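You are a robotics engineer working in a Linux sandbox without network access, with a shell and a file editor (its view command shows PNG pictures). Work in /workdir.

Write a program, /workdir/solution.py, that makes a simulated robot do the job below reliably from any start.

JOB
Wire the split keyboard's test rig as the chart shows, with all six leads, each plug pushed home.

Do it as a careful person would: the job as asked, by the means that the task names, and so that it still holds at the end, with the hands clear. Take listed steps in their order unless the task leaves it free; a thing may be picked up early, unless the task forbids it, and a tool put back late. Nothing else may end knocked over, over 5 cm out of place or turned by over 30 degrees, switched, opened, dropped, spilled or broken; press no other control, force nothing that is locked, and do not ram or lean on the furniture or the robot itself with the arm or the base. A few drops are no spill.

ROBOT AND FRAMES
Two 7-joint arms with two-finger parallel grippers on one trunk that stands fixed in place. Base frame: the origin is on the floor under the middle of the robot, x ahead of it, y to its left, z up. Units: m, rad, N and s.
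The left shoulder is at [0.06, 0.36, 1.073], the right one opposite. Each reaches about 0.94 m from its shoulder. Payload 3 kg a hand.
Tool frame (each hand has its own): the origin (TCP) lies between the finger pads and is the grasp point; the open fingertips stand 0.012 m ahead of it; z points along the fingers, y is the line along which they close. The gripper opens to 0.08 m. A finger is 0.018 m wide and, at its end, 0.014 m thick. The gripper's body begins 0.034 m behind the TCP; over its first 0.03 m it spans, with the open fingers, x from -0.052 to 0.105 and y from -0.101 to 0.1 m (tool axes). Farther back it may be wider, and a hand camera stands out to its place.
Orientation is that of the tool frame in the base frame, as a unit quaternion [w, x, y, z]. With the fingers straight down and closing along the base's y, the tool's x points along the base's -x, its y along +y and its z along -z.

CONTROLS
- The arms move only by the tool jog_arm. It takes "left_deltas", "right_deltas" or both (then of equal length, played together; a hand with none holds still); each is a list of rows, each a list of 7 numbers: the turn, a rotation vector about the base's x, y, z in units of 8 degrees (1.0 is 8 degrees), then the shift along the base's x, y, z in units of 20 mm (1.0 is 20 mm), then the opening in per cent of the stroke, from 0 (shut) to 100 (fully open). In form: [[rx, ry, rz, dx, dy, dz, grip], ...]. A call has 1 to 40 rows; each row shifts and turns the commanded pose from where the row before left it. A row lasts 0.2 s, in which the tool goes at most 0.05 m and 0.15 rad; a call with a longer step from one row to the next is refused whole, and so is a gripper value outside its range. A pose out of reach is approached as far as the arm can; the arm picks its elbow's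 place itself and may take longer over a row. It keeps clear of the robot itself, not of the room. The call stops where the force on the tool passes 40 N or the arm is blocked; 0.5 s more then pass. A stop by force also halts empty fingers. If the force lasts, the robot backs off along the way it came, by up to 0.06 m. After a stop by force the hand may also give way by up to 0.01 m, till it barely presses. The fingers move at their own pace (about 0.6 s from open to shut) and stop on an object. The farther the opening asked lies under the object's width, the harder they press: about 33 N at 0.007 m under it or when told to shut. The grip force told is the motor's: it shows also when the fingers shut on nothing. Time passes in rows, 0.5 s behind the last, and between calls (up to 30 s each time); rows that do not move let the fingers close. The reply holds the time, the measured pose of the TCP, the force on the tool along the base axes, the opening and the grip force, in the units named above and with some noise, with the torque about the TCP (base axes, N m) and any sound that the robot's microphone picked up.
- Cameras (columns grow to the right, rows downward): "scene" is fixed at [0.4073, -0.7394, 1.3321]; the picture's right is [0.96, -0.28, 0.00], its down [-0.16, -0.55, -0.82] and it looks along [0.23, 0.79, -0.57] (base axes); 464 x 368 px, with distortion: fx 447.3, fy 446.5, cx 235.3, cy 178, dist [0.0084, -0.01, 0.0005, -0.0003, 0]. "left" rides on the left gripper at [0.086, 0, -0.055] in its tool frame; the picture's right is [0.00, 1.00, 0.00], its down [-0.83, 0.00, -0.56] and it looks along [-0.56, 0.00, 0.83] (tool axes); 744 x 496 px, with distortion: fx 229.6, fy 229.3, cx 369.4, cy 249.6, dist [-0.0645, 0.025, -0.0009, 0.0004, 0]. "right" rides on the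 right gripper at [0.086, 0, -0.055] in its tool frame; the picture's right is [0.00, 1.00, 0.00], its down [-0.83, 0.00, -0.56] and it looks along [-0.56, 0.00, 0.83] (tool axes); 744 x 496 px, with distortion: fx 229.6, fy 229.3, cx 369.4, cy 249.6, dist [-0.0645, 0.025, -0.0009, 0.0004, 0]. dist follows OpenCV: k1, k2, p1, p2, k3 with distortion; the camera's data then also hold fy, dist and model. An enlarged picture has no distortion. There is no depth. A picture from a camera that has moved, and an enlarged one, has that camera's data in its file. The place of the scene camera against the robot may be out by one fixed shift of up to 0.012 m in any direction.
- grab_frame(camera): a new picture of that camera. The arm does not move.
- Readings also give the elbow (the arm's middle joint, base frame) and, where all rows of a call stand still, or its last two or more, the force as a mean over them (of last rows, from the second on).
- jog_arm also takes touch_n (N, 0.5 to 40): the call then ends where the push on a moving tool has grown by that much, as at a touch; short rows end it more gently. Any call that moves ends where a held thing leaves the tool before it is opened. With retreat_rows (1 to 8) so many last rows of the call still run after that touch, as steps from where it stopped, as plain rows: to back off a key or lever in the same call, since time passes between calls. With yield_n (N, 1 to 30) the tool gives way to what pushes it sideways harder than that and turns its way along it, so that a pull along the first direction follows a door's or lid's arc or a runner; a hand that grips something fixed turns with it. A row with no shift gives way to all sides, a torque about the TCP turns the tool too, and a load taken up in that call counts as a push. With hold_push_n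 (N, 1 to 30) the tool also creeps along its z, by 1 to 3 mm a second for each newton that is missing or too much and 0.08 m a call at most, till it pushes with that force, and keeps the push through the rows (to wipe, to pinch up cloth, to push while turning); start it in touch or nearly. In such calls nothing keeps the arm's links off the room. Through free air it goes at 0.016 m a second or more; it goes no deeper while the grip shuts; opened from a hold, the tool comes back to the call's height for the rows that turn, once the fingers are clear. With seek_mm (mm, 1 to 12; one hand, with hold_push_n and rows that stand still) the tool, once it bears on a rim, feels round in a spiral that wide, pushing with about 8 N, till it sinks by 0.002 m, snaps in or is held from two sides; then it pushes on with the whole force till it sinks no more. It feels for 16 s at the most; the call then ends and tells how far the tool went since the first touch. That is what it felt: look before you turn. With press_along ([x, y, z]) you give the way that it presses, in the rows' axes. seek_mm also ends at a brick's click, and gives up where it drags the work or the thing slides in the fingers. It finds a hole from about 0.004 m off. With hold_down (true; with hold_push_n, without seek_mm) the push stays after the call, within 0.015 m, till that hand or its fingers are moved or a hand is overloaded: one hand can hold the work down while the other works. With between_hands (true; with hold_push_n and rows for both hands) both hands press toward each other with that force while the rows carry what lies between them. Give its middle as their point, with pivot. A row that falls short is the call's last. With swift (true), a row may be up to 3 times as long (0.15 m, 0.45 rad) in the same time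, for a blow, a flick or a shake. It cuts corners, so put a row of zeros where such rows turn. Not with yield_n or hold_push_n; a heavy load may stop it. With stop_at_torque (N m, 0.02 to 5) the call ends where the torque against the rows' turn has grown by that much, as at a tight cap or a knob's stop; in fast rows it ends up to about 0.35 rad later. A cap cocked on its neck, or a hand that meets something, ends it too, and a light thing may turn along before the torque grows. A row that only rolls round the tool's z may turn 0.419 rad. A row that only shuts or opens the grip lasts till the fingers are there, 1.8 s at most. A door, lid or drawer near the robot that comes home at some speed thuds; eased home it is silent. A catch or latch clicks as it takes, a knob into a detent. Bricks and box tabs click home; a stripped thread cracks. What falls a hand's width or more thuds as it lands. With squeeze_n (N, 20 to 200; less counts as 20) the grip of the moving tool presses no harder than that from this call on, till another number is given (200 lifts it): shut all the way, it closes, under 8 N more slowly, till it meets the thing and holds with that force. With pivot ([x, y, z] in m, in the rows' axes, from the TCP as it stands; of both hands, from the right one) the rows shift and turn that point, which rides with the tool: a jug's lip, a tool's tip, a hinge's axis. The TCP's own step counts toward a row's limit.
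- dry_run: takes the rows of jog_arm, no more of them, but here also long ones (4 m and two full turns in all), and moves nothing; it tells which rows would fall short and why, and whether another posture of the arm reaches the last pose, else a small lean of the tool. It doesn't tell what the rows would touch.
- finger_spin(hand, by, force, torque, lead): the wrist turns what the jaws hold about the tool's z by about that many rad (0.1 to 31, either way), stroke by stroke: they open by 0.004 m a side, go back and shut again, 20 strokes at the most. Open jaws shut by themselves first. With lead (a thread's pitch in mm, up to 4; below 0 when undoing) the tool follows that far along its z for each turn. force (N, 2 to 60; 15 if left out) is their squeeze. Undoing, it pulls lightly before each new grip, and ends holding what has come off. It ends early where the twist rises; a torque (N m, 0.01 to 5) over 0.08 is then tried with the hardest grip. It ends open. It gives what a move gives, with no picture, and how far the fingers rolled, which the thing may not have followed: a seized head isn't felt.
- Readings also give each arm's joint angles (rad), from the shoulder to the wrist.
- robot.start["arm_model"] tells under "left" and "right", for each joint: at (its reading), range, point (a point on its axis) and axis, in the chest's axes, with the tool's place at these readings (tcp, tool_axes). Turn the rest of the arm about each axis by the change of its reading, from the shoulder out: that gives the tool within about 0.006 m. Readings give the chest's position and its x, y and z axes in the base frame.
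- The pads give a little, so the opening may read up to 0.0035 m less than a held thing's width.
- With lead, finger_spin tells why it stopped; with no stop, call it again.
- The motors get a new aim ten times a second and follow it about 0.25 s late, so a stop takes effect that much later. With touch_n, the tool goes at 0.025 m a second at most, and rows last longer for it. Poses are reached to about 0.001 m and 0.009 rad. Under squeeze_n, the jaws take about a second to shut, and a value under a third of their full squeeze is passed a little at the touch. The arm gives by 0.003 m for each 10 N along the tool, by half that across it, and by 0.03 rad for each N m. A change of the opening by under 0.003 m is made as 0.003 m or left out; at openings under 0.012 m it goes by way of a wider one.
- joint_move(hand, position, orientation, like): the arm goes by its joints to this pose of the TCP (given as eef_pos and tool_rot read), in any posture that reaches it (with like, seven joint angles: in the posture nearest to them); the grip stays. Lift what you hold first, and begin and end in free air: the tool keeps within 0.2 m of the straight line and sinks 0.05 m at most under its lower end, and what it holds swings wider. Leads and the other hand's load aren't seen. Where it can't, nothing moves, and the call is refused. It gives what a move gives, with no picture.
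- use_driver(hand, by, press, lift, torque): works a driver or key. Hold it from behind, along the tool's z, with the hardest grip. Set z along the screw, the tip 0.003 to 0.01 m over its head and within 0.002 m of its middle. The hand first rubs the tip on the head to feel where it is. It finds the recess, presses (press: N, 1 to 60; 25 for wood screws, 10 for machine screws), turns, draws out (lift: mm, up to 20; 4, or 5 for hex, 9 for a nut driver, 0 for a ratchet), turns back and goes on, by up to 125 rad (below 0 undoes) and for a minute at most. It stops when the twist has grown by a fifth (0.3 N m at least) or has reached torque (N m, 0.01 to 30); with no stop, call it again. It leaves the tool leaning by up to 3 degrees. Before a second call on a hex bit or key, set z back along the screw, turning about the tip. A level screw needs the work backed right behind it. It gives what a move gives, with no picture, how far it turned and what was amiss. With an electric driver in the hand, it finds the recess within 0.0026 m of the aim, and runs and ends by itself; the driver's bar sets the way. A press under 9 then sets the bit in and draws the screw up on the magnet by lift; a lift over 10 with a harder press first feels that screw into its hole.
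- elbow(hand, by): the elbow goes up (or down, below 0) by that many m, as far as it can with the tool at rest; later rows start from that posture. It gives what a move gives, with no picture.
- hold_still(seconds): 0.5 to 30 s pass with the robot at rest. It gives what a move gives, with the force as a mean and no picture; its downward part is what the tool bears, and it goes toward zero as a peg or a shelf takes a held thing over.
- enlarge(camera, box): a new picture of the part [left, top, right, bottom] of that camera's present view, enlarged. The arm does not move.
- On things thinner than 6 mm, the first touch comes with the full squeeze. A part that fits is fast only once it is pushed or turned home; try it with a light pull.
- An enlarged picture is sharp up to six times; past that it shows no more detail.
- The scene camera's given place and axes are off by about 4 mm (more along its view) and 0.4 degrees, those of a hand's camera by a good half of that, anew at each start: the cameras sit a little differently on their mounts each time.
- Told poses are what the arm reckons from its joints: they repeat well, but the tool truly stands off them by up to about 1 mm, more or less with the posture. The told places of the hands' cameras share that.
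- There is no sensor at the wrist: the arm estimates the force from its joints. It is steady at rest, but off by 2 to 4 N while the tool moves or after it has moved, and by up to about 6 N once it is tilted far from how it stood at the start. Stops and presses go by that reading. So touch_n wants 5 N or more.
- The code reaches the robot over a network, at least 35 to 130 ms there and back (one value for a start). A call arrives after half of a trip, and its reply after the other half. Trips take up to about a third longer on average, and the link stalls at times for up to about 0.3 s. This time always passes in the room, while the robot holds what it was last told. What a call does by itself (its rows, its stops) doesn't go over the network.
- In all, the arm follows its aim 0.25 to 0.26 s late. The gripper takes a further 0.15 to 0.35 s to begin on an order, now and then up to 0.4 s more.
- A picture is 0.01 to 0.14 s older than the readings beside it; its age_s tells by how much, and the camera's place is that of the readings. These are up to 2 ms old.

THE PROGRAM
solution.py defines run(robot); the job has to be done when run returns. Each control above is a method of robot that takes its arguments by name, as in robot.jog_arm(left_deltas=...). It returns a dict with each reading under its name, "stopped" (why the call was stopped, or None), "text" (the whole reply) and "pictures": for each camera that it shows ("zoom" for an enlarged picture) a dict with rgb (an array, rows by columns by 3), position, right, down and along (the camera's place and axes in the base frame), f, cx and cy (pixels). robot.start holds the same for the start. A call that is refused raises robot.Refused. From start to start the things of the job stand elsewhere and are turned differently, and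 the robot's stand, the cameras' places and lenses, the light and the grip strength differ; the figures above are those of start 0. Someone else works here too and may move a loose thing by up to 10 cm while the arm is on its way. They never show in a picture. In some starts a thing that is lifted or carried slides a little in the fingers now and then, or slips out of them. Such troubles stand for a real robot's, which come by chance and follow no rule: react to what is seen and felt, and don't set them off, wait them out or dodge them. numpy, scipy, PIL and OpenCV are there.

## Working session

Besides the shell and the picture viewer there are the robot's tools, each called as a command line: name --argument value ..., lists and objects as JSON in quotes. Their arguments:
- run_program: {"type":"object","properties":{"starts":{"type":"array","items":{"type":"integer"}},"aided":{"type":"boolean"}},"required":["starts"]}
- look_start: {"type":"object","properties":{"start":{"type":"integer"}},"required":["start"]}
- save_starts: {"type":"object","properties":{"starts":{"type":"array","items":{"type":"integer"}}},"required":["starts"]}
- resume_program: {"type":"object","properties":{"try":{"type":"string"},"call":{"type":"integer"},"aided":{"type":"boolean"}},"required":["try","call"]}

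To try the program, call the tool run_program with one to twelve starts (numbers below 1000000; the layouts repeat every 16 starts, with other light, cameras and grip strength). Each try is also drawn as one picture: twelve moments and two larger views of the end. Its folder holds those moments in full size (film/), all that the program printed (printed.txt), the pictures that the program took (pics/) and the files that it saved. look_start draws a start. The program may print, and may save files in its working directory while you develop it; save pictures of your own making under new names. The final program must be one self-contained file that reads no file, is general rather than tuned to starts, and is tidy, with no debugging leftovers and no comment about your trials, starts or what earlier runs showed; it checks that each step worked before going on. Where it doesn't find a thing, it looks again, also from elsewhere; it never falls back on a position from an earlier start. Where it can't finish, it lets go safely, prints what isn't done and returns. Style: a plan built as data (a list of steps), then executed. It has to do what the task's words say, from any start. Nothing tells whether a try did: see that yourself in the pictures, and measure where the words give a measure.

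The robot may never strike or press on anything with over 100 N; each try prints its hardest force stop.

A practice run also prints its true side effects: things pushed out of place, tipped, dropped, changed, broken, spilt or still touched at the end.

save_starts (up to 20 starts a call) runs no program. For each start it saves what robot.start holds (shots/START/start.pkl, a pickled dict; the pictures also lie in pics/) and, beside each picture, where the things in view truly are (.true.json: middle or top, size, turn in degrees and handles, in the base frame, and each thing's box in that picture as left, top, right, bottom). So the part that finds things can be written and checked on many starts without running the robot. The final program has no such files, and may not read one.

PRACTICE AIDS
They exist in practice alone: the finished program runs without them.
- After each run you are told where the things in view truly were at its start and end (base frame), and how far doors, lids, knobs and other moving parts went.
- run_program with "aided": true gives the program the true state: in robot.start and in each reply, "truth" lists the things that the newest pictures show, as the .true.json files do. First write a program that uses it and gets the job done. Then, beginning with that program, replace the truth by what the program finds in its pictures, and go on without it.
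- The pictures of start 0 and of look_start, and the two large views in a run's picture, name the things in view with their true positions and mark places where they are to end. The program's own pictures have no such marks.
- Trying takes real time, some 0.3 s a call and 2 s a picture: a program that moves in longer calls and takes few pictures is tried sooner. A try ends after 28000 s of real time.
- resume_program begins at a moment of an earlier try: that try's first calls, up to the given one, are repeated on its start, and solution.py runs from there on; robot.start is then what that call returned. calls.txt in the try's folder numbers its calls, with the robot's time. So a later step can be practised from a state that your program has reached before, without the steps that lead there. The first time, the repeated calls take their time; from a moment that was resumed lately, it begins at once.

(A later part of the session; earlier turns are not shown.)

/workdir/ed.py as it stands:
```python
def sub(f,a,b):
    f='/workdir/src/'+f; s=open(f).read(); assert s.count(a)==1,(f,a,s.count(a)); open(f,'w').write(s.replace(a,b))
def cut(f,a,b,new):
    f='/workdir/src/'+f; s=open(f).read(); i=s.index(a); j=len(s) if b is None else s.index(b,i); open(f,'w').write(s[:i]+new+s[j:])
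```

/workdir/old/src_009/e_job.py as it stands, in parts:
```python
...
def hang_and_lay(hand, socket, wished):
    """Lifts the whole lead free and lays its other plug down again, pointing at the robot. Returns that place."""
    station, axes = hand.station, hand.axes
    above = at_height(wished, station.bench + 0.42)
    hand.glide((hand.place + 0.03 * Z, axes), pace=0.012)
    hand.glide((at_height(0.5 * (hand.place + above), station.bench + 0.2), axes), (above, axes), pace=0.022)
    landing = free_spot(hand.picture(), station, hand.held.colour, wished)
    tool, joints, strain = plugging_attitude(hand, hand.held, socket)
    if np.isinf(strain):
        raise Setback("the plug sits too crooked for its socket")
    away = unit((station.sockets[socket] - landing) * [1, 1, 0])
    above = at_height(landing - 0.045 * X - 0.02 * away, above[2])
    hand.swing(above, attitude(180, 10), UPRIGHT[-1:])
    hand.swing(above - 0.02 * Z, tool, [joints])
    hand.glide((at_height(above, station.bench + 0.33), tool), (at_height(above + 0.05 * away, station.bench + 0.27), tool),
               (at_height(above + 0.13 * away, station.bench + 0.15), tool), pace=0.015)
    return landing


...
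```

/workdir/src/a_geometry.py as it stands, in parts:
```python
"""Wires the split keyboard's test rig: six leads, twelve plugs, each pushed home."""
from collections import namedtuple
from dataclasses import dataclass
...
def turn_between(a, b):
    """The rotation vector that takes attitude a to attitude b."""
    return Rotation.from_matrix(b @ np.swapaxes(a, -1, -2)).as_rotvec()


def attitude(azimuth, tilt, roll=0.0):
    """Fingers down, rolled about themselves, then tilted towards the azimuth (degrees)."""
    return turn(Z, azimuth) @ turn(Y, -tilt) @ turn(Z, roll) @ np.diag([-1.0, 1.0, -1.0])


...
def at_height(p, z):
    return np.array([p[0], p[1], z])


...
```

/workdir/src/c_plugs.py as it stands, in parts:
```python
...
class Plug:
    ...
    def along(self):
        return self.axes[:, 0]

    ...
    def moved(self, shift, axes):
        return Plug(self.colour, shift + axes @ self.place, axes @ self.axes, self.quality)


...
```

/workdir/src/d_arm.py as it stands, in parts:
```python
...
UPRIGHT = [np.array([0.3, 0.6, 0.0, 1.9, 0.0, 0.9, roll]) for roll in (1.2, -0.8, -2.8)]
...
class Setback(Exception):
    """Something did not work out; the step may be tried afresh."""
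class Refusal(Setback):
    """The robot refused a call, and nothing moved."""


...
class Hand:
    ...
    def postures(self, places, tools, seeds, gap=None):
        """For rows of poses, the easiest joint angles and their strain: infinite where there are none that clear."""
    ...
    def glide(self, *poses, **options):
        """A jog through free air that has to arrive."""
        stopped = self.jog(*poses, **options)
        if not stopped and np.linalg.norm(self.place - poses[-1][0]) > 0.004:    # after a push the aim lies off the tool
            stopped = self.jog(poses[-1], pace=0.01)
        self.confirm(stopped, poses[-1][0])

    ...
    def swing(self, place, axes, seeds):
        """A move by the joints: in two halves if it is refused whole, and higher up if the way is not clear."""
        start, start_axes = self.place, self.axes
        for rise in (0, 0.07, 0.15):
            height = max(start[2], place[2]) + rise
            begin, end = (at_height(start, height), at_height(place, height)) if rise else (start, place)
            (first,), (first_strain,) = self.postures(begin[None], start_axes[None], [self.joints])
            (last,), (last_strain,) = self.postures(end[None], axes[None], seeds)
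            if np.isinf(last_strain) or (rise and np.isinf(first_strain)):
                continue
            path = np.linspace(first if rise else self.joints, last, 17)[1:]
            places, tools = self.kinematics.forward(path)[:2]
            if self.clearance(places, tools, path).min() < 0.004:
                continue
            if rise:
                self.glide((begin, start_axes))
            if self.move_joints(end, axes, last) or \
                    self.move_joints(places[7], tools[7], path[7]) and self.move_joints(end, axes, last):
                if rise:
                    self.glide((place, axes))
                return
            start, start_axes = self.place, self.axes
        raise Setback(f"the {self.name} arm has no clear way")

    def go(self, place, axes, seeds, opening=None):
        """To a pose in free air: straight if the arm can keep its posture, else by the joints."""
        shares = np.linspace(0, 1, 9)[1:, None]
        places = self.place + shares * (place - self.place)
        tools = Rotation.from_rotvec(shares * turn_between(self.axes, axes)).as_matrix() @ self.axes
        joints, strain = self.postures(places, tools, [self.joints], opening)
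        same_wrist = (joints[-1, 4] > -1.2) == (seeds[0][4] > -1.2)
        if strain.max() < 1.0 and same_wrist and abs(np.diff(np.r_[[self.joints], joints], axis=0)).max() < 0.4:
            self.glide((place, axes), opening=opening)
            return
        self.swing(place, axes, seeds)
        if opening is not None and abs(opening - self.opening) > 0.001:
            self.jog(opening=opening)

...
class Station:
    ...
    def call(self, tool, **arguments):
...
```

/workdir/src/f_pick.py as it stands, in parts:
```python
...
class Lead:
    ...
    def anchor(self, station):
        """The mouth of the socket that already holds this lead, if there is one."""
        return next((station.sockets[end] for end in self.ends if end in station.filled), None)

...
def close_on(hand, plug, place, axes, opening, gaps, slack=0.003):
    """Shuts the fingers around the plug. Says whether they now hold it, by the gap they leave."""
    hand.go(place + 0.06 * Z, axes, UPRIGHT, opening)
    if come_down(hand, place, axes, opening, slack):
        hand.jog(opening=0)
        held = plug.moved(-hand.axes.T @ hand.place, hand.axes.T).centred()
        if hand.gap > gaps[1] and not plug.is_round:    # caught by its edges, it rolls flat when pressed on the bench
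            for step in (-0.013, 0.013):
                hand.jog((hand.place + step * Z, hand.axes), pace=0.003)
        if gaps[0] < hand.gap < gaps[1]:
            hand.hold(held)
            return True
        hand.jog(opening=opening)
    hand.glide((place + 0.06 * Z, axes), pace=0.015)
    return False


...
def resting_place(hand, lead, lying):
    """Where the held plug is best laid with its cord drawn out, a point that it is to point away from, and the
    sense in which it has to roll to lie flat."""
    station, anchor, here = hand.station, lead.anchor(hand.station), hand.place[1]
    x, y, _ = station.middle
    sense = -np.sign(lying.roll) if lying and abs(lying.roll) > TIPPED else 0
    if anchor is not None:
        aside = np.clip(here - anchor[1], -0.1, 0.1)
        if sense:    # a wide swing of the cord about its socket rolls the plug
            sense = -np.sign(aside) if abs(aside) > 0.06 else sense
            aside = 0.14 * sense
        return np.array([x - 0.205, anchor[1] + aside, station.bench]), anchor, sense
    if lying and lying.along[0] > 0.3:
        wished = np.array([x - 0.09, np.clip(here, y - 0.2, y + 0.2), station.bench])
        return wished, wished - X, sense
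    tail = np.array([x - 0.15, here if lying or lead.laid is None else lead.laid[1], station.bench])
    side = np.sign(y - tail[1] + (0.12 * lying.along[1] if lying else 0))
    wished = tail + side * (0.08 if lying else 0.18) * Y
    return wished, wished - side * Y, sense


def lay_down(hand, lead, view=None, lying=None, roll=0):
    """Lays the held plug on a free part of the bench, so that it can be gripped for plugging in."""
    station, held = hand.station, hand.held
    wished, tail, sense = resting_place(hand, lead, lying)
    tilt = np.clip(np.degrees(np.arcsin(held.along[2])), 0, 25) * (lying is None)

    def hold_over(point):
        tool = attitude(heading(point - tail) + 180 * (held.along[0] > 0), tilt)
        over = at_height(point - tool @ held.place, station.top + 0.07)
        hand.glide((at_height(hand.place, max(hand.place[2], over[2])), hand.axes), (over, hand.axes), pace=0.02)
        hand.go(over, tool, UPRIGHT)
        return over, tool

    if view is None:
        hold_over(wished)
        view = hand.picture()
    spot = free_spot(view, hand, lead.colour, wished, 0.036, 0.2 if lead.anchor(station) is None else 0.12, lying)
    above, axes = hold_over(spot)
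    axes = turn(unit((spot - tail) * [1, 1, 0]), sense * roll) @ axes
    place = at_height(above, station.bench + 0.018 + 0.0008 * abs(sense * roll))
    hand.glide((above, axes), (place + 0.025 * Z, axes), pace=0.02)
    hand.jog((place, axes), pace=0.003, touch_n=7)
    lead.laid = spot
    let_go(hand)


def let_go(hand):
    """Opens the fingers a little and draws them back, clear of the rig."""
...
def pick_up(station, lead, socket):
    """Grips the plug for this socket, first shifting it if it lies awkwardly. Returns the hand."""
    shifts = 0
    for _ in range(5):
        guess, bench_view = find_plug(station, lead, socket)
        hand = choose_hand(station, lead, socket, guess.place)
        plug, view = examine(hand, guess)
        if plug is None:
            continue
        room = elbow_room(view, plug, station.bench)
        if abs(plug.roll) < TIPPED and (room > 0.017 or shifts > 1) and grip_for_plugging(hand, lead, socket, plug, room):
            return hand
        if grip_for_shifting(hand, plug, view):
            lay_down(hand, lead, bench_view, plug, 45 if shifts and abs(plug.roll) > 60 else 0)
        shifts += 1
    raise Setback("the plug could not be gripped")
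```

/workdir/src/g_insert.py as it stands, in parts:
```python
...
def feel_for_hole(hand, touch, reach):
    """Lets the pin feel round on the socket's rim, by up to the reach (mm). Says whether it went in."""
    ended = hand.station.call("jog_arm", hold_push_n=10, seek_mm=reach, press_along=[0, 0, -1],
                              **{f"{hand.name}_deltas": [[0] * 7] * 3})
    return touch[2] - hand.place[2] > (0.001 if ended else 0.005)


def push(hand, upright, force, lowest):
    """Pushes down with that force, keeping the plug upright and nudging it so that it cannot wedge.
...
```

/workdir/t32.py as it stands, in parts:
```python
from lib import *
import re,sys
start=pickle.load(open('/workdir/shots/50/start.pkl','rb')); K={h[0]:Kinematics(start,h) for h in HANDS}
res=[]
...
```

```bash
cd /workdir && cat src/g_insert.py src/h_plan.py; cat devwrap.py; cat ed.py; cat ss.sh
```

```text
# ---------------------------------------------------------------- carrying and plugging in

def upright_attitude(hand, socket):
    """The hand's attitude and joint angles for setting the held plug in the socket."""
    tool, joints, strain = plugging_attitude(hand, hand.held, socket)
    if np.isinf(strain):
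        raise Setback("the plug sits too crooked for its socket")
    return tool, joints


def hang_and_lay(hand, lead, socket):
    """Lifts the whole lead free and lays its other plug down again, pointing away from the socket."""
    station, axes, mouth = hand.station, hand.axes, hand.station.sockets[socket]
    aside = (0.13 if hand.held.is_round else -0.02) * lead.onward(station, socket)
    wished = np.array([station.middle[0] - 0.2, mouth[1] + aside, station.bench])
    above = at_height(wished, station.bench + 0.42)
    hand.glide((hand.place + 0.03 * Z, axes), (at_height(0.5 * (hand.place + above), station.bench + 0.2), axes),
               (above, axes), pace=(0.012, 0.022, 0.03))
    lead.laid = landing = free_spot(hand.picture(), hand, lead.colour, wished, 0.055, 0.12)
    tool = upright_attitude(hand, socket)[0]
    away = unit((mouth - landing) * [1, 1, 0])
    above = at_height(landing - 0.045 * X - 0.02 * away, above[2])
    roomy = above - Y * SIDE[hand.name] * max(SIDE[hand.name] * above[1] - 0.17, 0)    # the wrist turns over here
    hand.swing(roomy, attitude(180, 10), UPRIGHT[-1:])
    hand.swing(roomy - 0.02 * Z, tool, WRIST_OVER)
    hand.glide(*[(at_height(above + ahead * away, station.bench + height), tool)
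                 for ahead, height in ((0, 0.40), (0, 0.33), (0.05, 0.27), (0.14, 0.15))], pace=0.015)


def bring_round(hand, socket):
    """Lifts a plug whose lead is already plugged in at its other end, and sets it upright."""
    station = hand.station
    place = np.array([station.middle[0] - 0.12, hand.place[1], station.top + 0.1])
    hand.glide((hand.place + 0.03 * Z, hand.axes), (place, hand.axes), pace=(0.012, 0.022))
    tool, joints = upright_attitude(hand, socket)
    if hand.axes[0, 0] < 0.7:
        hand.swing(place, attitude(180, 10), UPRIGHT[-1:])
    hand.swing(place, tool, [joints])


def sight_held(hand):
    """Measures how the plug sits between the fingers now."""
    view = hand.picture(hand.place + hand.axes @ hand.held.place, 0.025)
    plug = measure_held(view, hand.held, hand.place, hand.axes)
    if plug.quality < 0.3:
        raise Setback("the plug was not made out between the fingers")
    hand.held = plug


def rings_in_sight(view, station, socket, size):
    """The empty sockets of that socket's box that the view shows within the size of it, as name: place."""
    known, seen = station.sockets[socket], {}
    for colour, names in SOCKETS.items():
        for likeness, centre in find_rings(view, colour, known - size, known + size, known[2], size / 130):
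            name = min(names, key=lambda n: np.linalg.norm(station.sockets[n] - centre))
            expected = np.linalg.norm(station.sockets[name] - centre) < 0.002
            if (expected or likeness > 0.82) and box_of(name) == box_of(socket) and name not in station.filled:
                seen.setdefault(name, centre)
    return seen


def follow_box(station, seen):
    """If the sockets were seen elsewhere than they were known to be, their whole box has been moved."""
    old, new = np.array([station.sockets[name] for name in seen]), np.array(list(seen.values()))
    if abs(new - old).max() > 0.002:
        before, after = old - old.mean(0), new - new.mean(0)
        spin = turn(Z, np.degrees(np.arctan2(np.cross(before, after)[:, 2].sum(), (before * after).sum())))
        for name in station.sockets:
            if box_of(name) == box_of(next(iter(seen))):
                station.sockets[name] = new.mean(0) + spin @ (station.sockets[name] - old.mean(0))


def sight_box(hand, socket):
    """Checks that the socket's box is where it was. Says whether any of its sockets could be seen."""
    station = hand.station
    for size in (0.065, 0.14):
        seen = rings_in_sight(hand.picture(station.sockets[socket], size), station, socket, size)
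        if seen:
            follow_box(station, seen)
            return True
    return False


def take_aim(hand, lead, socket):
    """Measures the held plug and the socket from just before it. Returns the pose in which they touch."""
    station, onward = hand.station, lead.onward(hand.station, socket)
    for look, (back, aside) in enumerate(((0.05, 0.018), (0.06, -0.018), (0.08, 0.035))):   # the cord hides what is ahead
        tool = upright_attitude(hand, socket)[0]
        hover = station.sockets[socket] + [-back, onward * aside, 0.025] - tool @ hand.held.tip
        height = np.clip(hand.place[2], hover[2], hover[2] + 0.06)
        hand.glide((at_height(hover, height), tool), (hover, tool), pace=0.02)
        if look == 0:
            sight_held(hand)
        if sight_box(hand, socket):
            break
    tool = upright_attitude(hand, socket)[0]
    return station.sockets[socket] - tool @ hand.held.tip, tool


def feel_for_hole(hand, touch, reach):
    """Lets the pin feel round on the socket's rim, by up to the reach (mm). Says whether it went in."""
    ended = hand.station.call("jog_arm", hold_push_n=10, seek_mm=reach, press_along=[0, 0, -1],
                              **{f"{hand.name}_deltas": [[0] * 7] * 3})
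    return touch[2] - hand.place[2] > (0.001 if ended else 0.005)


def push(hand, upright, force, lowest):
    """Pushes down with that force, keeping the plug upright and nudging it so that it cannot wedge.
    Says whether it snapped in."""
    station, ahead = hand.station, unit(hand.axes[:, 2] * [1, 1, 0])
    down = -Z - 0.2 * unit((hand.place - hand.shoulder) * [1, 1, 0])    # aimed straight down, the arm pushes outward too
    hand.jog((hand.place + 0.015 * down, hand.axes), pace=0.001, touch_n=7)
    aim, idle, step, nudges = hand.place, hand.force[2], 0.006 * down, [0.002, 0.002, -0.006, -0.002]
    for _ in range(20):
        if "snap" in station.heard or hand.place[2] < lowest:
            break
        aim += step
        if hand.jog((hand.place + step, hand.axes), pace=0.003):
            return "snap" in station.heard
        lean, missing = (upright - hand.place) @ ahead, force - (hand.force[2] - idle)
        if abs(lean) > 0.0025:
            step = np.clip(lean, -0.003, 0.003) * ahead
        elif missing > 1.5:
            step = min(missing / 2000, 0.0025) * down
        elif nudges:
            step = nudges.pop(0) * ahead
        else:
            break
    hand.jog((2 * hand.place - aim, hand.axes), pace=0.006)    # takes the strain off
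    return "snap" in station.heard


def regrip(hand, place, shape):
    """Lets the plug stand in its socket by itself, and shuts the fingers on it again from that place."""
    hand.held = None
    hand.jog(opening=2 * shape.wide + 0.008)
    hand.glide((place, hand.axes), pace=0.004)
    hand.jog(opening=0)


def seat(hand, socket, touch):
    """Pushes the plug home by its body, then by its shoulder, where the fingers cannot slip; failing that, draws it
    out again. Says whether it is home."""
    mouth, shape = hand.station.sockets[socket], hand.held.shape
    hold = nominal_hold(hand.held.colour, np.degrees(np.arccos(-hand.axes[2, 2])))
    for _ in range(2):
        if push(hand, touch, 19, touch[2] - shape.pin - 0.002):
            return True
        neck = mouth + (shape.body + 0.009) * Z - hand.axes @ [-0.009, 0, 0.010]
        regrip(hand, neck, shape)
        if push(hand, neck, 30, neck[2] - 0.013):
            return True
        touch = mouth - hand.axes @ hold.tip
        regrip(hand, touch + (0.005 - shape.pin) * Z, shape)
        if hand.gap < shape.wide:
            raise Setback("the plug fell out of the socket")
        hand.hold(hold)
    return bool(hand.jog((hand.place + 0.01 * Z, hand.axes), pace=0.001, touch_n=12))


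def insert(hand, lead, socket):
    """Aims the plug at the socket by sight, feels it into the hole and pushes it home."""
    hand.station.heard.discard("snap")
    for reach in (3, 3, 5, 5):
        touch, tool = take_aim(hand, lead, socket)
        hand.glide((touch + 0.016 * Z, tool), (touch + 0.004 * Z, tool), pace=(0.01, 0.004))
        in_hole = feel_for_hole(hand, touch, reach)
        if in_hole and seat(hand, socket, touch):
            hand.station.filled.add(socket)
            return
        hand.glide((at_height(hand.place, touch[2] + 0.022), hand.axes), pace=0.006)
        if in_hole:    # the pushing has spoilt the grip
            break
    raise Setback("the plug did not go home")


def plug_in(station, lead, socket):
    if socket in station.filled:
        return
    hand = pick_up(station, lead, socket)
    if lead.anchor(station) is None:
        hang_and_lay(hand, lead, socket)
    else:
        bring_round(hand, socket)
    insert(hand, lead, socket)
    let_go(hand)


def inspect(station):
    """Looks whether the plugs still stand in their sockets, and stops counting those that do not."""
    for box, name in (("left", "left"), ("tester", "left"), ("right", "right")):
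        hand, centre, views = take_turn(station, name), station.row(box).mean(0), []
        for aside in (0.05, -0.05):
            hand.go(centre + [-0.16, SIDE[name] * aside, 0.12], attitude(0, 10), UPRIGHT, STROKE)
            views.append(hand.picture(centre + [0.01, 0, 0.02], 0.075))
        for colour, sockets in SOCKETS.items():
            for socket in station.filled.intersection(sockets):
                if box_of(socket) == box:
                    measure_standing(views, colour, station.sockets[socket])
# ---------------------------------------------------------------- the plan

CHART = (("red", "tester POWER L", "left POWER"),       # the back row first, while it can be reached
         ("red", "tester POWER R", "right POWER"),
         ("white", "tester USB", "left USB"),
         ("yellow", "tester SCAN L", "left SCAN"),
         ("yellow", "tester SCAN R", "right SCAN"),
         ("blue", "left LINK", "right LINK"))

Step = namedtuple("Step", "title action arguments")


def clear_hands(station):
    for hand in station.hands.values():
        park(hand)


def make_plan():
    plan = [Step("find the rig", survey, ())]
    for colour, *ends in CHART:
        lead = Lead(colour, tuple(ends))
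        plan += [Step(f"plug the {colour} lead into {end}", plug_in, (lead, end)) for end in ends]
    return plan + [Step("inspect the wiring", inspect, ()), Step("clear the hands", clear_hands, ())]


def recover(station, step):
    """After a setback: lays down what is held and brings the hands up."""
    for hand in station.hands.values():
        try:
            if hand.held:
                lay_down(hand, step.arguments[0])
        except Setback as setback:
            print(f"laying the plug down: {setback}")
        if hand.opening < 0.005 or hand.place[2] < station.top + 0.055:
            let_go(hand)


def carry_out(station, step, attempts=3):
    for _ in range(attempts):
        try:
            step.action(station, *step.arguments)
            return True
        except Setback as setback:
            print(f"{step.title}: {setback}")
            recover(station, step)
    return False


def run(robot):
    station = Station(robot)
    undone = [step.title for step in make_plan() if not carry_out(station, step)]
    print("Not done: " + "; ".join(undone) if undone else "All six leads are plugged in.")


# ================= dev only
import pickle as _pk, copy as _cp, time as _tm, traceback as _tb, os as _os
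np.set_printoptions(precision=4, suppress=True, linewidth=200)
_LOG = open('log.txt', 'w'); _N = [0, 0.0]
def _log(*a): print(*a, file=_LOG, flush=True)
def _slim(o):
    if isinstance(o, View): o = _cp.copy(o); o.maps = {}; return ('View', dict(o.__dict__))
    if isinstance(o, Plug): return ('Plug', dict(o.__dict__))
    if isinstance(o, Hand): return ('Hand', dict(name=o.name, readings={k: v for k, v in o.station.readings.items() if k not in ('pictures',)}, held=_slim(o.held), mount=o.mount, mat=o.mat))
    if isinstance(o, Station): return ('Station', {k: _slim(v) for k, v in o.__dict__.items() if k not in ('robot', 'readings')})
    if isinstance(o, Lead): return dict(o.__dict__)
    if isinstance(o, (list, tuple)): return [_slim(x) for x in o]
    if isinstance(o, dict): return {k: _slim(v) for k, v in o.items()}
    return o
def _show(o):
    if isinstance(o, Plug):
        e = Rotation.from_matrix(o.axes).as_euler('ZYX', degrees=True)
        return '<%s %s az%.0f p%.1f r%.0f q%.2f>' % (o.colour, o.place, *e, o.quality)
    if isinstance(o, Hand): return o.name + (' held(%s ang %.1f q%.2f)' % (o.held.place * 1000, np.degrees(np.arctan2(-o.held.along[0], o.held.along[2])), o.held.quality) if o.held else '')
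    if isinstance(o, (View, Station)): return '.'
    if isinstance(o, Lead): return o.colour
    if isinstance(o, (list, tuple)): return '[' + ' '.join(_show(x) for x in o) + ']'
    if isinstance(o, np.ndarray) and o.ndim > 1: return 'M'
    if isinstance(o, float): return '%.4f' % o
    return str(o)[:200]
_OBS = [False]; _VIEWS = []; _TRUTH = [None]
_os.makedirs('dump', exist_ok=True)
def _watch(name, dump=False):
    if name not in globals(): return
    f = globals()[name]
    def g(*a, **k):
        t = _tm.process_time(); n0 = len(_VIEWS); pre = _slim(a) if dump else None; r = None
        if name.startswith(('plug_in', 'recover', 'inspect', 'press')): _log('==', _N[0], name, _show(a))
        try:
            r = f(*a, **k); return r
        except Setback as e:
            _log('  !!', name, e); raise
        finally:
            _log('  >', _N[0], name, _show(a), '->', _show(r), 'cpu %.1f' % (_tm.process_time() - t))
            if dump: _pk.dump(dict(args=pre, after=_slim(a), result=_slim(r), views=_slim(_VIEWS[n0:]), truth=_TRUTH[0]), open('dump/%03d_%s.pkl' % (_N[0], name), 'wb'))
    globals()[name] = g
for _n in ('find_plug', 'examine', 'sight_held', 'sight_box', 'survey', 'free_spot', 'inspect'): _watch(_n, True)
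for _n in ('close_on', 'hang_and_lay', 'bring_round', 'insert', 'let_go', 'lay_down', 'plug_in', 'loose_plugs', 'elbow_room', 'recover', 'grip_for_shifting', 'grip_for_plugging', 'push', 'seat', 'feel_for_hole', 'regrip', 'measure_standing', 'resting_place', 'take_aim'): _watch(_n)
_pic = Hand.picture
def _pic2(self, *a, **k):
    v = _pic(self, *a, **k)
    for o in _VIEWS[:-6]: o.maps = {}
    _VIEWS.append(v); return v
Hand.picture = _pic2
class _Rob:
    def __init__(s, r): s._r = r; s.start = r.start; s.Refused = r.Refused
    def __getattr__(s, n):
        def f(**k):
            _N[0] += 1
            try: o = getattr(s._r, n)(**k)
            except s.Refused as e: _log(_N[0], n, 'REFUSED', e); raise
            if o.get('truth'): _TRUTH[0] = o['truth']
            if 'left_eef_pos' in o:
                h = k.get('hand') or ('left' if 'left_deltas' in k else 'right'); _N[1] = o['time_s']
                ex = [l for l in o['text'].split('\n') if 'heard' in l or 'first touch' in l]
                z = Rotation.from_quat(np.roll(o[h + '_tool_rot'], -1)).as_matrix()[:, 2]
                if n != 'hold_still': _log(_N[0], 't%.0f' % o['time_s'], n[:5], h[0], len(k.get(h + '_deltas', ())), o[h + '_eef_pos'], 'z', z.round(2), 'gap', o[h + '_finger_gap'], 'F', o[h + '_wrist_force'], 'q', np.round(o[h + '_joint angles'], 2), 'STOP %s' % o['stopped'] if o['stopped'] else '', 'T%d' % k['touch_n'] if 'touch_n' in k else '', *ex)
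                if _OBS[0] and _N[0] > 30 and n != 'hold_still' and o[h + '_finger_gap'] < 0.06:
                    other = 'left' if h == 'right' else 'right'
                    if abs(o[other + '_eef_pos'][1]) > 0.47:
                        pic = s._r.enlarge(camera=other, box=[190, 70, 560, 320])['pictures']['zoom']
                        _os.makedirs('obs', exist_ok=True); cv2.imwrite('obs/%03d.jpg' % _N[0], pic['rgb'][:, :, ::-1])
                if k.get('touch_n', 0) == 10:
                    c = s.start['pictures']['scene']; p = (np.array(o[h + '_eef_pos']) - c['position']) @ np.array([c[a] for a in ('right', 'down', 'along')]).T
                    u, v = int(c['cx'] + c['f'] * p[0] / p[2]), int(c['cy'] + c['f'] * p[1] / p[2])
                    pic = s._r.enlarge(camera='scene', box=[u - 35, v - 28, u + 35, v + 28])['pictures']['zoom']
                    _os.makedirs('obs', exist_ok=True); cv2.imwrite('obs/%03d.jpg' % _N[0], pic['rgb'][:, :, ::-1])
            else: _log(_N[0], n, k.get('box', ''))
            return o
        return f
_run = run
def run(robot):
    try: _run(_Rob(robot))
    except Exception: _log(_tb.format_exc()); raise
def sub(f,a,b):
    f='/workdir/src/'+f; s=open(f).read(); assert s.count(a)==1,(f,a,s.count(a)); open(f,'w').write(s.replace(a,b))
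def cut(f,a,b,new):
    f='/workdir/src/'+f; s=open(f).read(); i=s.index(a); j=len(s) if b is None else s.index(b,i); open(f,'w').write(s[:i]+new+s[j:])
#!/bin/bash
# ss.sh RUN : one line a step
python - "$@" <<'P'
import sys,re,glob
for R in sorted(sum((glob.glob('/workdir/runs/'+a) for a in sys.argv[1:]),[])):
    print('#',R.split('/')[-1]); out=[]; seek=None
    for l in open(R+'/log.txt'):
        if l.startswith('=='):
            m=re.match(r'== (\d+) (\w+) \[\. ?(.*)\]',l)
            out.append('\n%s %s:'%(m[1],m[3].replace('tester','t').replace('left','l').replace('right','r')[:22]) if m[2]=='plug_in' else ' '+m[2].upper()+m[1])
        elif '!! plug_in' in l: out.append(' !!'+l.split('plug_in')[1].strip()[:60])
        elif 'REFUSED' in l: out.append(' ref')
        elif 'limit at' in l: out.append(' F40@'+l.split()[0])
        elif 'blocked' in l: out.append(' BLK@'+l.split()[0])
        elif 'grip_for_shifting' in l: out.append(' sh' if '-> True' in l else ' sh-')
        elif 'grip_for_plugging' in l and '-> False' in l: out.append(' g-')
        elif ' examine ' in l and '-> [None' in l: out.append(' ex-')
        elif ' feel_for_hole ' in l: seek=int(l.split()[1]); out.append('' if '-> True' in l else ' miss')
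        elif ' push [' in l: out.append(' p%d%s'%(int(l.split()[1])-seek-2,'' if '-> True' in l else '-FAIL')); seek=int(l.split()[1])
        elif ' regrip ' in l: out.append(' regrip'); seek=int(l.split()[1])
        elif 'Traceback' in l: out.append(' CRASH')
        if 'heard' in l and ('pop' in l or 'thud' in l): out.append(' %s@%s'%('POP' if 'pop' in l else 'thud',l.split()[0]))
    steps=''.join(out).strip().split('\n')
    print(' | '.join(s if len(s.split(':')[1].split())>1 else s.split(':')[1].strip() for s in steps))
P
```

```bash
cd /workdir && cp -r src old/src_024 && grep -h "first touch" runs/018_*/log.txt | head -4 | cut -c1-700; echo; grep -h "first touch" runs/018_start50/log.txt | grep -v "it sank" | cut -c1-600 | head; grep -h "first touch" runs/*/log.txt | sed -e 's/.*STOP//' -e 's/[-0-9.]\+//g' | cut -c1-150| sort | uniq -c | sort -rn | head
```

```text
64 t133 jog_a l 3 [0.8254, 0.0156, 0.8052] z [ 0.88 -0.02 -0.47] gap 0.0106 F [-1.6, -1.9, -0.1] q [ 0.43  1.13 -0.02  1.14 -2.    0.38 -0.87] STOP stopped in row 3 (left hand): it sank and bears again, or is held from two sides; the commanded pose is now the measured one  the left tool went since the first touch: [-0.0005, 0.0009, -0.003]
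105 t198 jog_a l 3 [0.784, 0.2129, 0.8058] z [ 0.97  0.1  -0.24] gap 0.0108 F [0.3, -3.8, -0.2] q [ 0.79  0.98 -0.59  1.7  -2.55  0.61  0.14] STOP stopped in row 3 (left hand): it sank and bears again, or is held from two sides; the commanded pose is now the measured one  the left tool went since the first touch: [-0.002, 0.0008, -0.004]
189 t334 jog_a r 3 [0.8271, -0.0357, 0.8052] z [ 0.89 -0.   -0.45] gap 0.011 F [-1.2, -3.3, 4.5] q [ 0.42  1.1  -0.03  1.19 -2.08  0.41 -0.79] STOP stopped in row 3 (right hand): it sank and bears again, or is held from two sides; the commanded pose is now the measured one  the right tool went since the first touch: [0.0001, -0.0017, -0.0046]
196 t349 jog_a r 3 [0.831, -0.0342, 0.807] z [ 0.88  0.   -0.47] gap 0.011 F [-1.0, -4.5, 4.9] q [ 0.42  1.12 -0.04  1.16 -2.01  0.37 -0.89] STOP stopped in row 3 (right hand): it sank and bears again, or is held from two sides; the commanded pose is now the measured one  the right tool went since the first touch: [0.0015, 0.0009, -0.0023]

    162  stopped in row  (right hand): it sank and bears again, or is held from two sides; the commanded pose is now the measured one  the right tool went sin
     93  stopped in row  (left hand): it sank and bears again, or is held from two sides; the commanded pose is now the measured one  the left tool went since
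     19  stopped in row  (right hand): it sank and bears again, or is held from two sides; the commanded pose is now the measured one the right tool went sinc
     16  stopped in row  (left hand): it sank and bears again, or is held from two sides; the commanded pose is now the measured one the left tool went since 
      4  t jog_a r  [, , ] z [   ] gap  F [, , ] q [           ]  the right tool went since the first touch: [, , ]
      4  stopped in row  (left hand): the force on the tool passed its limit at  N (the readings are from after the stop); the commanded pose is now the measu
      3  t jog_a l  [, , ] z [    ] gap  F [, , ] q [          ]   the left tool went since the first touch: [, , ]
      2  t jog_a r  [, , ] z [   ] gap  F [, , ] q [          ]  the right tool went since the first touch: [, , ]
      2  t jog_a r  [, , ] z [    ] gap  F [, , ] q [           ]   the right tool went since the first touch: [, , ]
      2  t jog_a l  [, , ] z [    ] gap  F [, , ] q [           ]  the left tool went since the first touch: [, , ]
```

```bash
cd /workdir && cat sk.py; grep -H "first touch" runs/*/log.txt | grep -v "it sank" | sed -e 's/ z \[.*q \[[^]]*\]//' | cut -c1-330
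```

```text
import glob,re,sys,numpy as np
rows=[]
for f in sorted(sum((glob.glob('runs/%s/log.txt'%a) for a in sys.argv[1:]),[])):
    L=open(f).read().split('\n')
    for i,l in enumerate(L):
        if ' feel_for_hole ' in l:
            s=L[i-1]; m=re.search(r'jog_a \w 3 (\[.*?\]) z',s); t=re.findall(r'\[ ?([-\d. e]+)\] \d\]',l)
            if not m or not t: continue
            p=np.array(eval(m[1])); t=np.array([float(x) for x in t[0].split()])
            w=re.search(r'first touch: (\[.*?\])',s); w=np.array(eval(w[1]))*1000 if w else None
            col=next((re.search(r'\[\. (\w+)',x)[1] for x in L[i::-1] if x.startswith('==') and 'plug_in' in x),'?')
            nxt=next((('OK' if '-> True' in x else 'push-') if ('push' in x or ' seat ' in x) else 'again' for x in L[i+1:] if re.search(r'> \d+ (push_home|seat|feel_for_hole|insert) ',x)),'?')
            rows.append((round((t[2]-p[2])*1000,1),f.split('/')[1],l.split()[1],col,'STOP' in s,((p-t)[:2]*1000).round(1),w,nxt,re.sub(r'.*STOP (.{0,60}).*',r'\1',s)[-30:] if 'STOP' in s and 'sank' not in s else ''))
rows.sort(key=lambda r:r[0])
print(len(rows))
for r in rows:
    if r[0]<2.8 or not r[4]: print(*r)
for c in ('red','white','yellow','blue'):
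    d=[r[0] for r in rows if r[3]==c]; print(c,np.percentile(d,[5,25,50,75,95]))
runs/009_start19/log.txt:141 t288 jog_a r 3 [0.782, -0.1082, 0.8059]  the right tool went since the first touch: [0.005, 0.0016, -0.0019]
runs/009_start20/log.txt:68 t153 jog_a l 3 [0.7388, 0.2696, 0.8032]  the left tool went since the first touch: [0.0025, 0.001, -0.0043]
runs/010_start33/log.txt:137 t269 jog_a l 3 [0.8263, 0.0659, 0.8039]  the left tool went since the first touch: [0.0016, 0.0002, -0.0038]
runs/010_start34/log.txt:64 t133 jog_a l 3 [0.8284, 0.0137, 0.8053]  the left tool went since the first touch: [0.0055, -0.0001, -0.0039]
runs/010_start34/log.txt:342 t613 jog_a l 3 [0.7807, -0.0169, 0.8092]  the left tool went since the first touch: [0.0004, -0.006, -0.0015]
runs/010_start35/log.txt:163 t311 jog_a r 3 [0.781, -0.098, 0.8089]  the right tool went since the first touch: [0.0019, 0.01, 0.0]
runs/010_start35/log.txt:463 t912 jog_a r 3 [0.7937, -0.2055, 0.8213]  the right tool went since the first touch: [0.0034, 0.0015, -0.0007]
runs/010_start35/log.txt:470 t936 jog_a r 3 [0.7929, -0.2101, 0.8222]  the right tool went since the first touch: [0.0026, -0.0025, 0.0008]
runs/010_start35/log.txt:477 t959 jog_a r 3 [0.7947, -0.2071, 0.822]  the right tool went since the first touch: [0.0041, 0.0005, 0.0009]
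runs/010_start35/log.txt:505 t1024 jog_a r 3 [0.791, -0.2091, 0.8136]  the right tool went since the first touch: [0.0014, -0.0004, -0.0099]
runs/010_start35/log.txt:535 t1102 jog_a r 3 [0.7915, -0.2029, 0.8229]  the right tool went since the first touch: [0.001, 0.0047, 0.001]
runs/010_start35/log.txt:542 t1129 jog_a r 3 [0.7874, -0.2126, 0.8227]  the right tool went since the first touch: [-0.0026, -0.004, 0.0007]
runs/010_start35/log.txt:549 t1155 jog_a r 3 [0.7859, -0.2101, 0.8231]  the right tool went since the first touch: [-0.0041, -0.0025, 0.0013]
runs/010_start44/log.txt:250 t478 jog_a r 3 [0.7352, -0.1133, 0.8085]  the right tool went since the first touch: [0.005, -0.0035, -0.002]
runs/011_start33/log.txt:579 t949 jog_a l 3 [0.7301, 0.2552, 0.7946] STOP stopped in row 3 (left hand): the force on the tool passed its limit at 40 N (the readings are from after the stop); the commanded pose is now the measured one  the left tool went since the first touch: [-0.0009, 0.0025, 0.0]
runs/011_start33/log.txt:590 t972 jog_a l 3 [0.7308, 0.2604, 0.7953] STOP stopped in row 3 (left hand): the force on the tool passed its limit at 40 N (the readings are from after the stop); the commanded pose is now the measured one  the left tool went since the first touch: [0.0002, 0.005, 0.0]
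runs/011_start33/log.txt:662 t1085 jog_a l 3 [0.7297, 0.246, 0.7957] STOP stopped in row 3 (left hand): the force on the tool passed its limit at 40 N (the readings are from after the stop); the commanded pose is now the measured one  the left tool went since the first touch: [0.0007, 0.004, -0.0022]
runs/011_start33/log.txt:673 t1105 jog_a l 3 [0.7301, 0.2465, 0.7956] STOP stopped in row 3 (left hand): the force on the tool passed its limit at 40 N (the readings are from after the stop); the commanded pose is now the measured one  the left tool went since the first touch: [0.0014, 0.0048, 0.0003]
runs/011_start33/log.txt:740 t1238 jog_a r 3 [0.7866, 0.0451, 0.7956]   the right tool went since the first touch: [0.0, -0.0002, -0.0006]
runs/011_start33/log.txt:749 t1265 jog_a r 3 [0.7876, 0.0462, 0.7956]   the right tool went since the first touch: [0.0015, 0.0006, -0.0004]
runs/012_start33/log.txt:97 t186 jog_a l 3 [0.8236, 0.1142, 0.8048]   the left tool went since the first touch: [0.0006, -0.0002, -0.0057]
runs/012_start44/log.txt:855 t1442 jog_a r 3 [0.7303, 0.0006, 0.8139]   the right tool went since the first touch: [-0.0017, 0.0039, -0.0021]
runs/013_start33/log.txt:64 t136 jog_a l 3 [0.8245, 0.1133, 0.8051]   the left tool went since the first touch: [0.0002, -0.0005, -0.0048]
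runs/013_start43/log.txt:122 t261 jog_a r 3 [0.7213, -0.0828, 0.8057]   the right tool went since the first touch: [-0.0024, 0.0009, -0.0041]
runs/014_start50/log.txt:64 t133 jog_a l 3 [0.8248, 0.0147, 0.8038]   the left tool went since the first touch: [-0.0027, -0.0013, -0.0064]
runs/014_start52/log.txt:68 t137 jog_a l 3 [0.7744, 0.0632, 0.8029]   the left tool went since the first touch: [0.0004, -0.0002, -0.0046]
runs/014_start52/log.txt:101 t202 jog_a l 3 [0.7352, 0.267, 0.8038]   the left tool went since the first touch: [-0.0002, -0.0003, -0.0043]
runs/014_start52/log.txt:213 t409 jog_a l 3 [0.7293, 0.0414, 0.8082]   the left tool went since the first touch: [-0.0008, 0.0035, -0.0025]
runs/016_start53/log.txt:194 t380 jog_a r 3 [0.7788, -0.0597, 0.8029]   the right tool went since the first touch: [-0.0019, -0.0004, -0.0027]
runs/016_start54/log.txt:65 t138 jog_a l 3 [0.7746, -0.035, 0.8047]   the left tool went since the first touch: [0.0003, 0.0001, -0.0056]
runs/016_start56/log.txt:88 t187 jog_a l 3 [0.7301, 0.1612, 0.8033]   the left tool went since the first touch: [-0.0047, -0.0009, -0.0057]
runs/016_start57/log.txt:208 t402 jog_a l 3 [0.7766, 0.0896, 0.8032]   the left tool went since the first touch: [-0.0042, -0.0002, -0.0041]
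runs/018_start56/log.txt:60 t133 jog_a l 3 [0.7731, -0.0369, 0.8055]   the left tool went since the first touch: [-0.0014, -0.0007, -0.0041]
runs/018_start57/log.txt:64 t137 jog_a l 3 [0.8228, 0.1145, 0.8045]   the left tool went since the first touch: [-0.0008, 0.0003, -0.0043]
runs/018_start57/log.txt:544 t929 jog_a l 3 [0.7806, 0.1889, 0.8057]   the left tool went since the first touch: [0.0026, 0.0004, -0.0077]
```

```bash
cd /workdir && python - <<'P'
from ed import *
# 1 the hole
cut('g_insert.py','def feel_for_hole','def push(','''def feel_for_hole(hand, touch, reach):
    """Lets the pin feel round on the socket's rim, by up to the reach (mm). Says whether it went in."""
    station = hand.station
    ended = station.call("jog_arm", hold_push_n=10, seek_mm=reach, press_along=[0, 0, -1],
                         **{f"{hand.name}_deltas": [[0] * 7] * 3})
    went = re.search(r"first touch: \\[.*, (.*?)\\]", station.readings["text"])
    sank = "sank" in (ended or "") or (went and float(went[1]) < -0.002)
    return bool(sank or "snap" in station.heard or touch[2] - hand.place[2] > 0.005)


''')
sub('a_geometry.py','from collections import namedtuple','import re\nfrom collections import namedtuple')
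# 2 roll
sub('f_pick.py','''            lay_down(hand, lead, bench_view, plug, 45 if shifts and abs(plug.roll) > 60 else 0)
''','''            stuck_on_edge = shifts and abs(plug.roll) > 60 and lead.anchor(station) is None
            lay_down(hand, lead, bench_view, plug, 45 if stuck_on_edge else 0)
''')
# 3 resting place
cut('f_pick.py','    if lying and lying.along[0] > 0.3:','def lay_down','''    if lying:
        pointing = 1 if lying.along[0] > -0.3 else -1
        wished = np.array([x - 0.1475 + 0.0575 * pointing, np.clip(here, y - 0.2, y + 0.2), station.bench])
        return wished, wished - pointing * X, sense
    tail = np.array([x - 0.15, here if lead.laid is None else lead.laid[1], station.bench])
    return tail + 0.18 * np.sign(y - tail[1]) * Y, tail, sense


''')
sub('f_pick.py','''    lead.laid = spot
    let_go(hand)''','''    if lying or lead.laid is None or lead.anchor(station) is not None:    # else its mate lies better, and comes next
        lead.laid = spot
    let_go(hand)''')
# 4 reach
sub('d_arm.py','''    """The robot refused a call, and nothing moved."""''','''    """The robot or the arm's model ruled a move out."""''')
sub('d_arm.py','''raise Setback(f"the {self.name} arm has no clear way")''','''raise Refusal(f"the {self.name} arm has no clear way")''')
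sub('d_arm.py','for rise in (0, 0.07, 0.15):','for rise in (0, 0.07, 0.15) if self.held else (0, 0.07, 0.15, 0.25):')
cut('d_arm.py','    def go(self','        self.swing(place, axes, seeds)\n','''    def straight_way(self, *poses, opening=None):
        """For straight moves through the poses: the last joint angles, and the greatest strain on the way."""
        shares, places, tools = np.linspace(0, 1, 9)[1:, None], [], []
        for (place, axes), (next_place, next_axes) in zip([(self.place, self.axes), *poses], poses):
            places.append(place + shares * (next_place - place))
            tools.append(Rotation.from_rotvec(shares * turn_between(axes, next_axes)).as_matrix() @ axes)
        joints, strain = self.postures(np.concatenate(places), np.concatenate(tools), [self.joints], opening)
        keeps_posture = abs(np.diff(np.r_[[self.joints], joints], axis=0)).max() < 0.4
        return joints[-1], strain.max() if keeps_posture else np.inf

    def can_glide(self, *poses):
        return np.isfinite(self.straight_way(*poses)[1])

    def go(self, place, axes, seeds, opening=None):
        """To a pose in free air: straight if the arm can keep its posture with ease, else by the joints."""
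        joints, strain = self.straight_way((place, axes), opening=opening)
        same_wrist = (joints[4] > -1.2) == (seeds[0][4] > -1.2)
        if strain < 1.0 and same_wrist:
            self.glide((place, axes), opening=opening)
            return
''')
sub('f_pick.py','''        hand.glide((at_height(hand.place, max(hand.place[2], over[2])), hand.axes), (over, hand.axes), pace=0.02)
''','''        hand.glide((at_height(hand.place, max(hand.place[2], over[2])), hand.axes), pace=0.02)
        if hand.can_glide((over, hand.axes)):
            hand.glide((over, hand.axes), pace=0.02)
''')
sub('f_pick.py','''    hand.go(place + 0.06 * Z, axes, UPRIGHT, opening)
    if come_down''','''    try:
        hand.go(place + 0.06 * Z, axes, UPRIGHT, opening)
    except Refusal:
        return False
    if come_down''')
sub('g_insert.py','''    hand.glide((hand.place + 0.03 * Z, axes), (at_height(0.5 * (hand.place + above), station.bench + 0.2), axes),
               (above, axes), pace=(0.012, 0.022, 0.03))
''','''    hand.glide((hand.place + 0.03 * Z, axes), pace=0.012)
    way_up = (at_height(0.5 * (hand.place + above), station.bench + 0.2), axes), (above, axes)
    if hand.can_glide(*way_up):
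        hand.glide(*way_up, pace=(0.022, 0.03))
    else:
        hand.glide((hand.place + 0.1 * Z, axes), pace=0.022)
        hand.swing(above, attitude(180, 10), UPRIGHT[-1:])
''')
P
cat lib.py | head -70; ls runs/*/dump/*inspect*
```

```text
import glob
exec(''.join(open(f).read() for f in sorted(glob.glob('/workdir/src/[a-h]_*.py'))))
import pickle, time, json
from mont import mont
np.set_printoptions(precision=4,suppress=True,linewidth=170)
def q2R(q): return Rotation.from_quat([q[1],q[2],q[3],q[0]]).as_matrix()
SURV=(16,17,18,19,20,22,24,25,28,29,30,31)
def survey(s):
    L=pickle.load(open(f'/workdir/runs/006_start{s}/survey.pkl','rb'))
    V=[View(l['pic'],l['h'],q2R(l['rot'])) for l in L]
    c=np.array(L[1]['pos'])
    for k in (0,6):
        m=mat_colour(V[k+1],c+[-0.06,-0.15,0],c+[0.1,0.15,0],0.74)
        for v in V[k:k+6]: v.mat=m
    T={}
    for l in L:
        tr=l['truth']; tr=tr['things'] if isinstance(tr,dict) else tr
        for t in tr:
            if 'plug' in t['name']: T[tuple(t['centre'])]=t
    return V,list(T.values())
def draw(v,plugs,im=None):
    im=v.rgb[:,:,::-1].copy() if im is None else im
    for p in plugs:
        P,N=outline(v,p)
        for u in v.project(P): cv2.circle(im,(int(u[0]*8),int(u[1]*8)),8,(255,0,255),-1,cv2.LINE_AA,3)
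        a,b=v.project([p.place,p.tip]); cv2.line(im,tuple(a.astype(int).tolist()),tuple(b.astype(int).tolist()),(0,0,0),1)
    return im
def ppr(p):
    e=Rotation.from_matrix(p.axes).as_euler('ZYX',degrees=True)
    return '%s (%.4f %.4f %.4f) az %.0f pitch %.1f roll %.0f q %.2f'%(p.colour,*p.place,*e,p.quality)
def fat(o):
    if isinstance(o,tuple) and len(o)==2 and o[0]=='View': v=View.__new__(View); v.hidden=[]; v.__dict__.update(o[1]); v.maps={}; return v
    if isinstance(o,tuple) and len(o)==2 and o[0]=='Plug': return Plug(**o[1])
    if isinstance(o,tuple) and len(o)==2 and o[0] in('Hand','Station'):
        class H: pass
        h=H(); h.__dict__.update({k:fat(v) for k,v in o[1].items()})
        if o[0]=='Hand':
            h.place=np.array(h.readings[h.name+'_eef_pos']); h.axes=q2R(h.readings[h.name+'_tool_rot']); h.gap=h.readings[h.name+'_finger_gap']
        return h
    if isinstance(o,(list,tuple)): return [fat(x) for x in o]
    if isinstance(o,dict): return {k:fat(v) for k,v in o.items()}
    return o
def load(f):
    d=pickle.load(open(f,'rb')); t=d.pop('truth'); d=fat(d); d['truth']=(t['things'] if isinstance(t,dict) else t) or []; return d
def near_truth(d,p):
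    c=p.place+p.along*(p.shape.pin-0.011)/2
    T=[t for t in d['truth'] if t['name']==p.colour+' plug']
    if not T: return None
    t=min(T,key=lambda t:np.linalg.norm(t['centre']-c)); return (c-t['centre'])*1000
def dumps(pat): return sorted(glob.glob('/workdir/runs/'+pat))
def tag(f): p=f.split('/'); return p[-3].replace('start','')+':'+p[-1][:3]

def outline(v,p):
    m,s,a,b=plug_edges(p.colour,True); si=m-(v.place-p.place)@p.axes
    fa,fb=(si*a).sum(1)<0,(si*b).sum(1)<0
    k=(fa!=fb)|(fa&fb&((a*b).sum(1)<0.8))
    return p.place+np.r_[m[k]-s[k]/4,m[k]+s[k]/4]@p.axes.T,None
def hpr(p): return '%s ang %.1f q%.2f'%((p.place*1000).round(1),np.degrees(np.arctan2(-p.along[0],p.along[2])),p.quality)

def offline(run,dump):
    class Rob: pass
    r=Rob(); r.start=pickle.load(open('/workdir/shots/%s/start.pkl'%run.split('start')[1],'rb'))
    d=load('/workdir/runs/%s/dump/%s.pkl'%(run,dump)); h=d['after'][0]
    S=load(sorted(f for f in glob.glob('/workdir/runs/%s/dump/*find_plug.pkl'%run) if f.split('/')[-1]<=dump+'z')[-1])['after'][0]
    st=Station(r); st.sockets,st.filled,st.top=S.sockets,S.filled,S.top
    if hasattr(h,'readings'): st.readings=h.readings
    return st,d
runs/018_start50/dump/744_inspect.pkl
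runs/018_start55/dump/825_inspect.pkl
runs/018_start56/dump/617_inspect.pkl
runs/018_start57/dump/628_inspect.pkl
```

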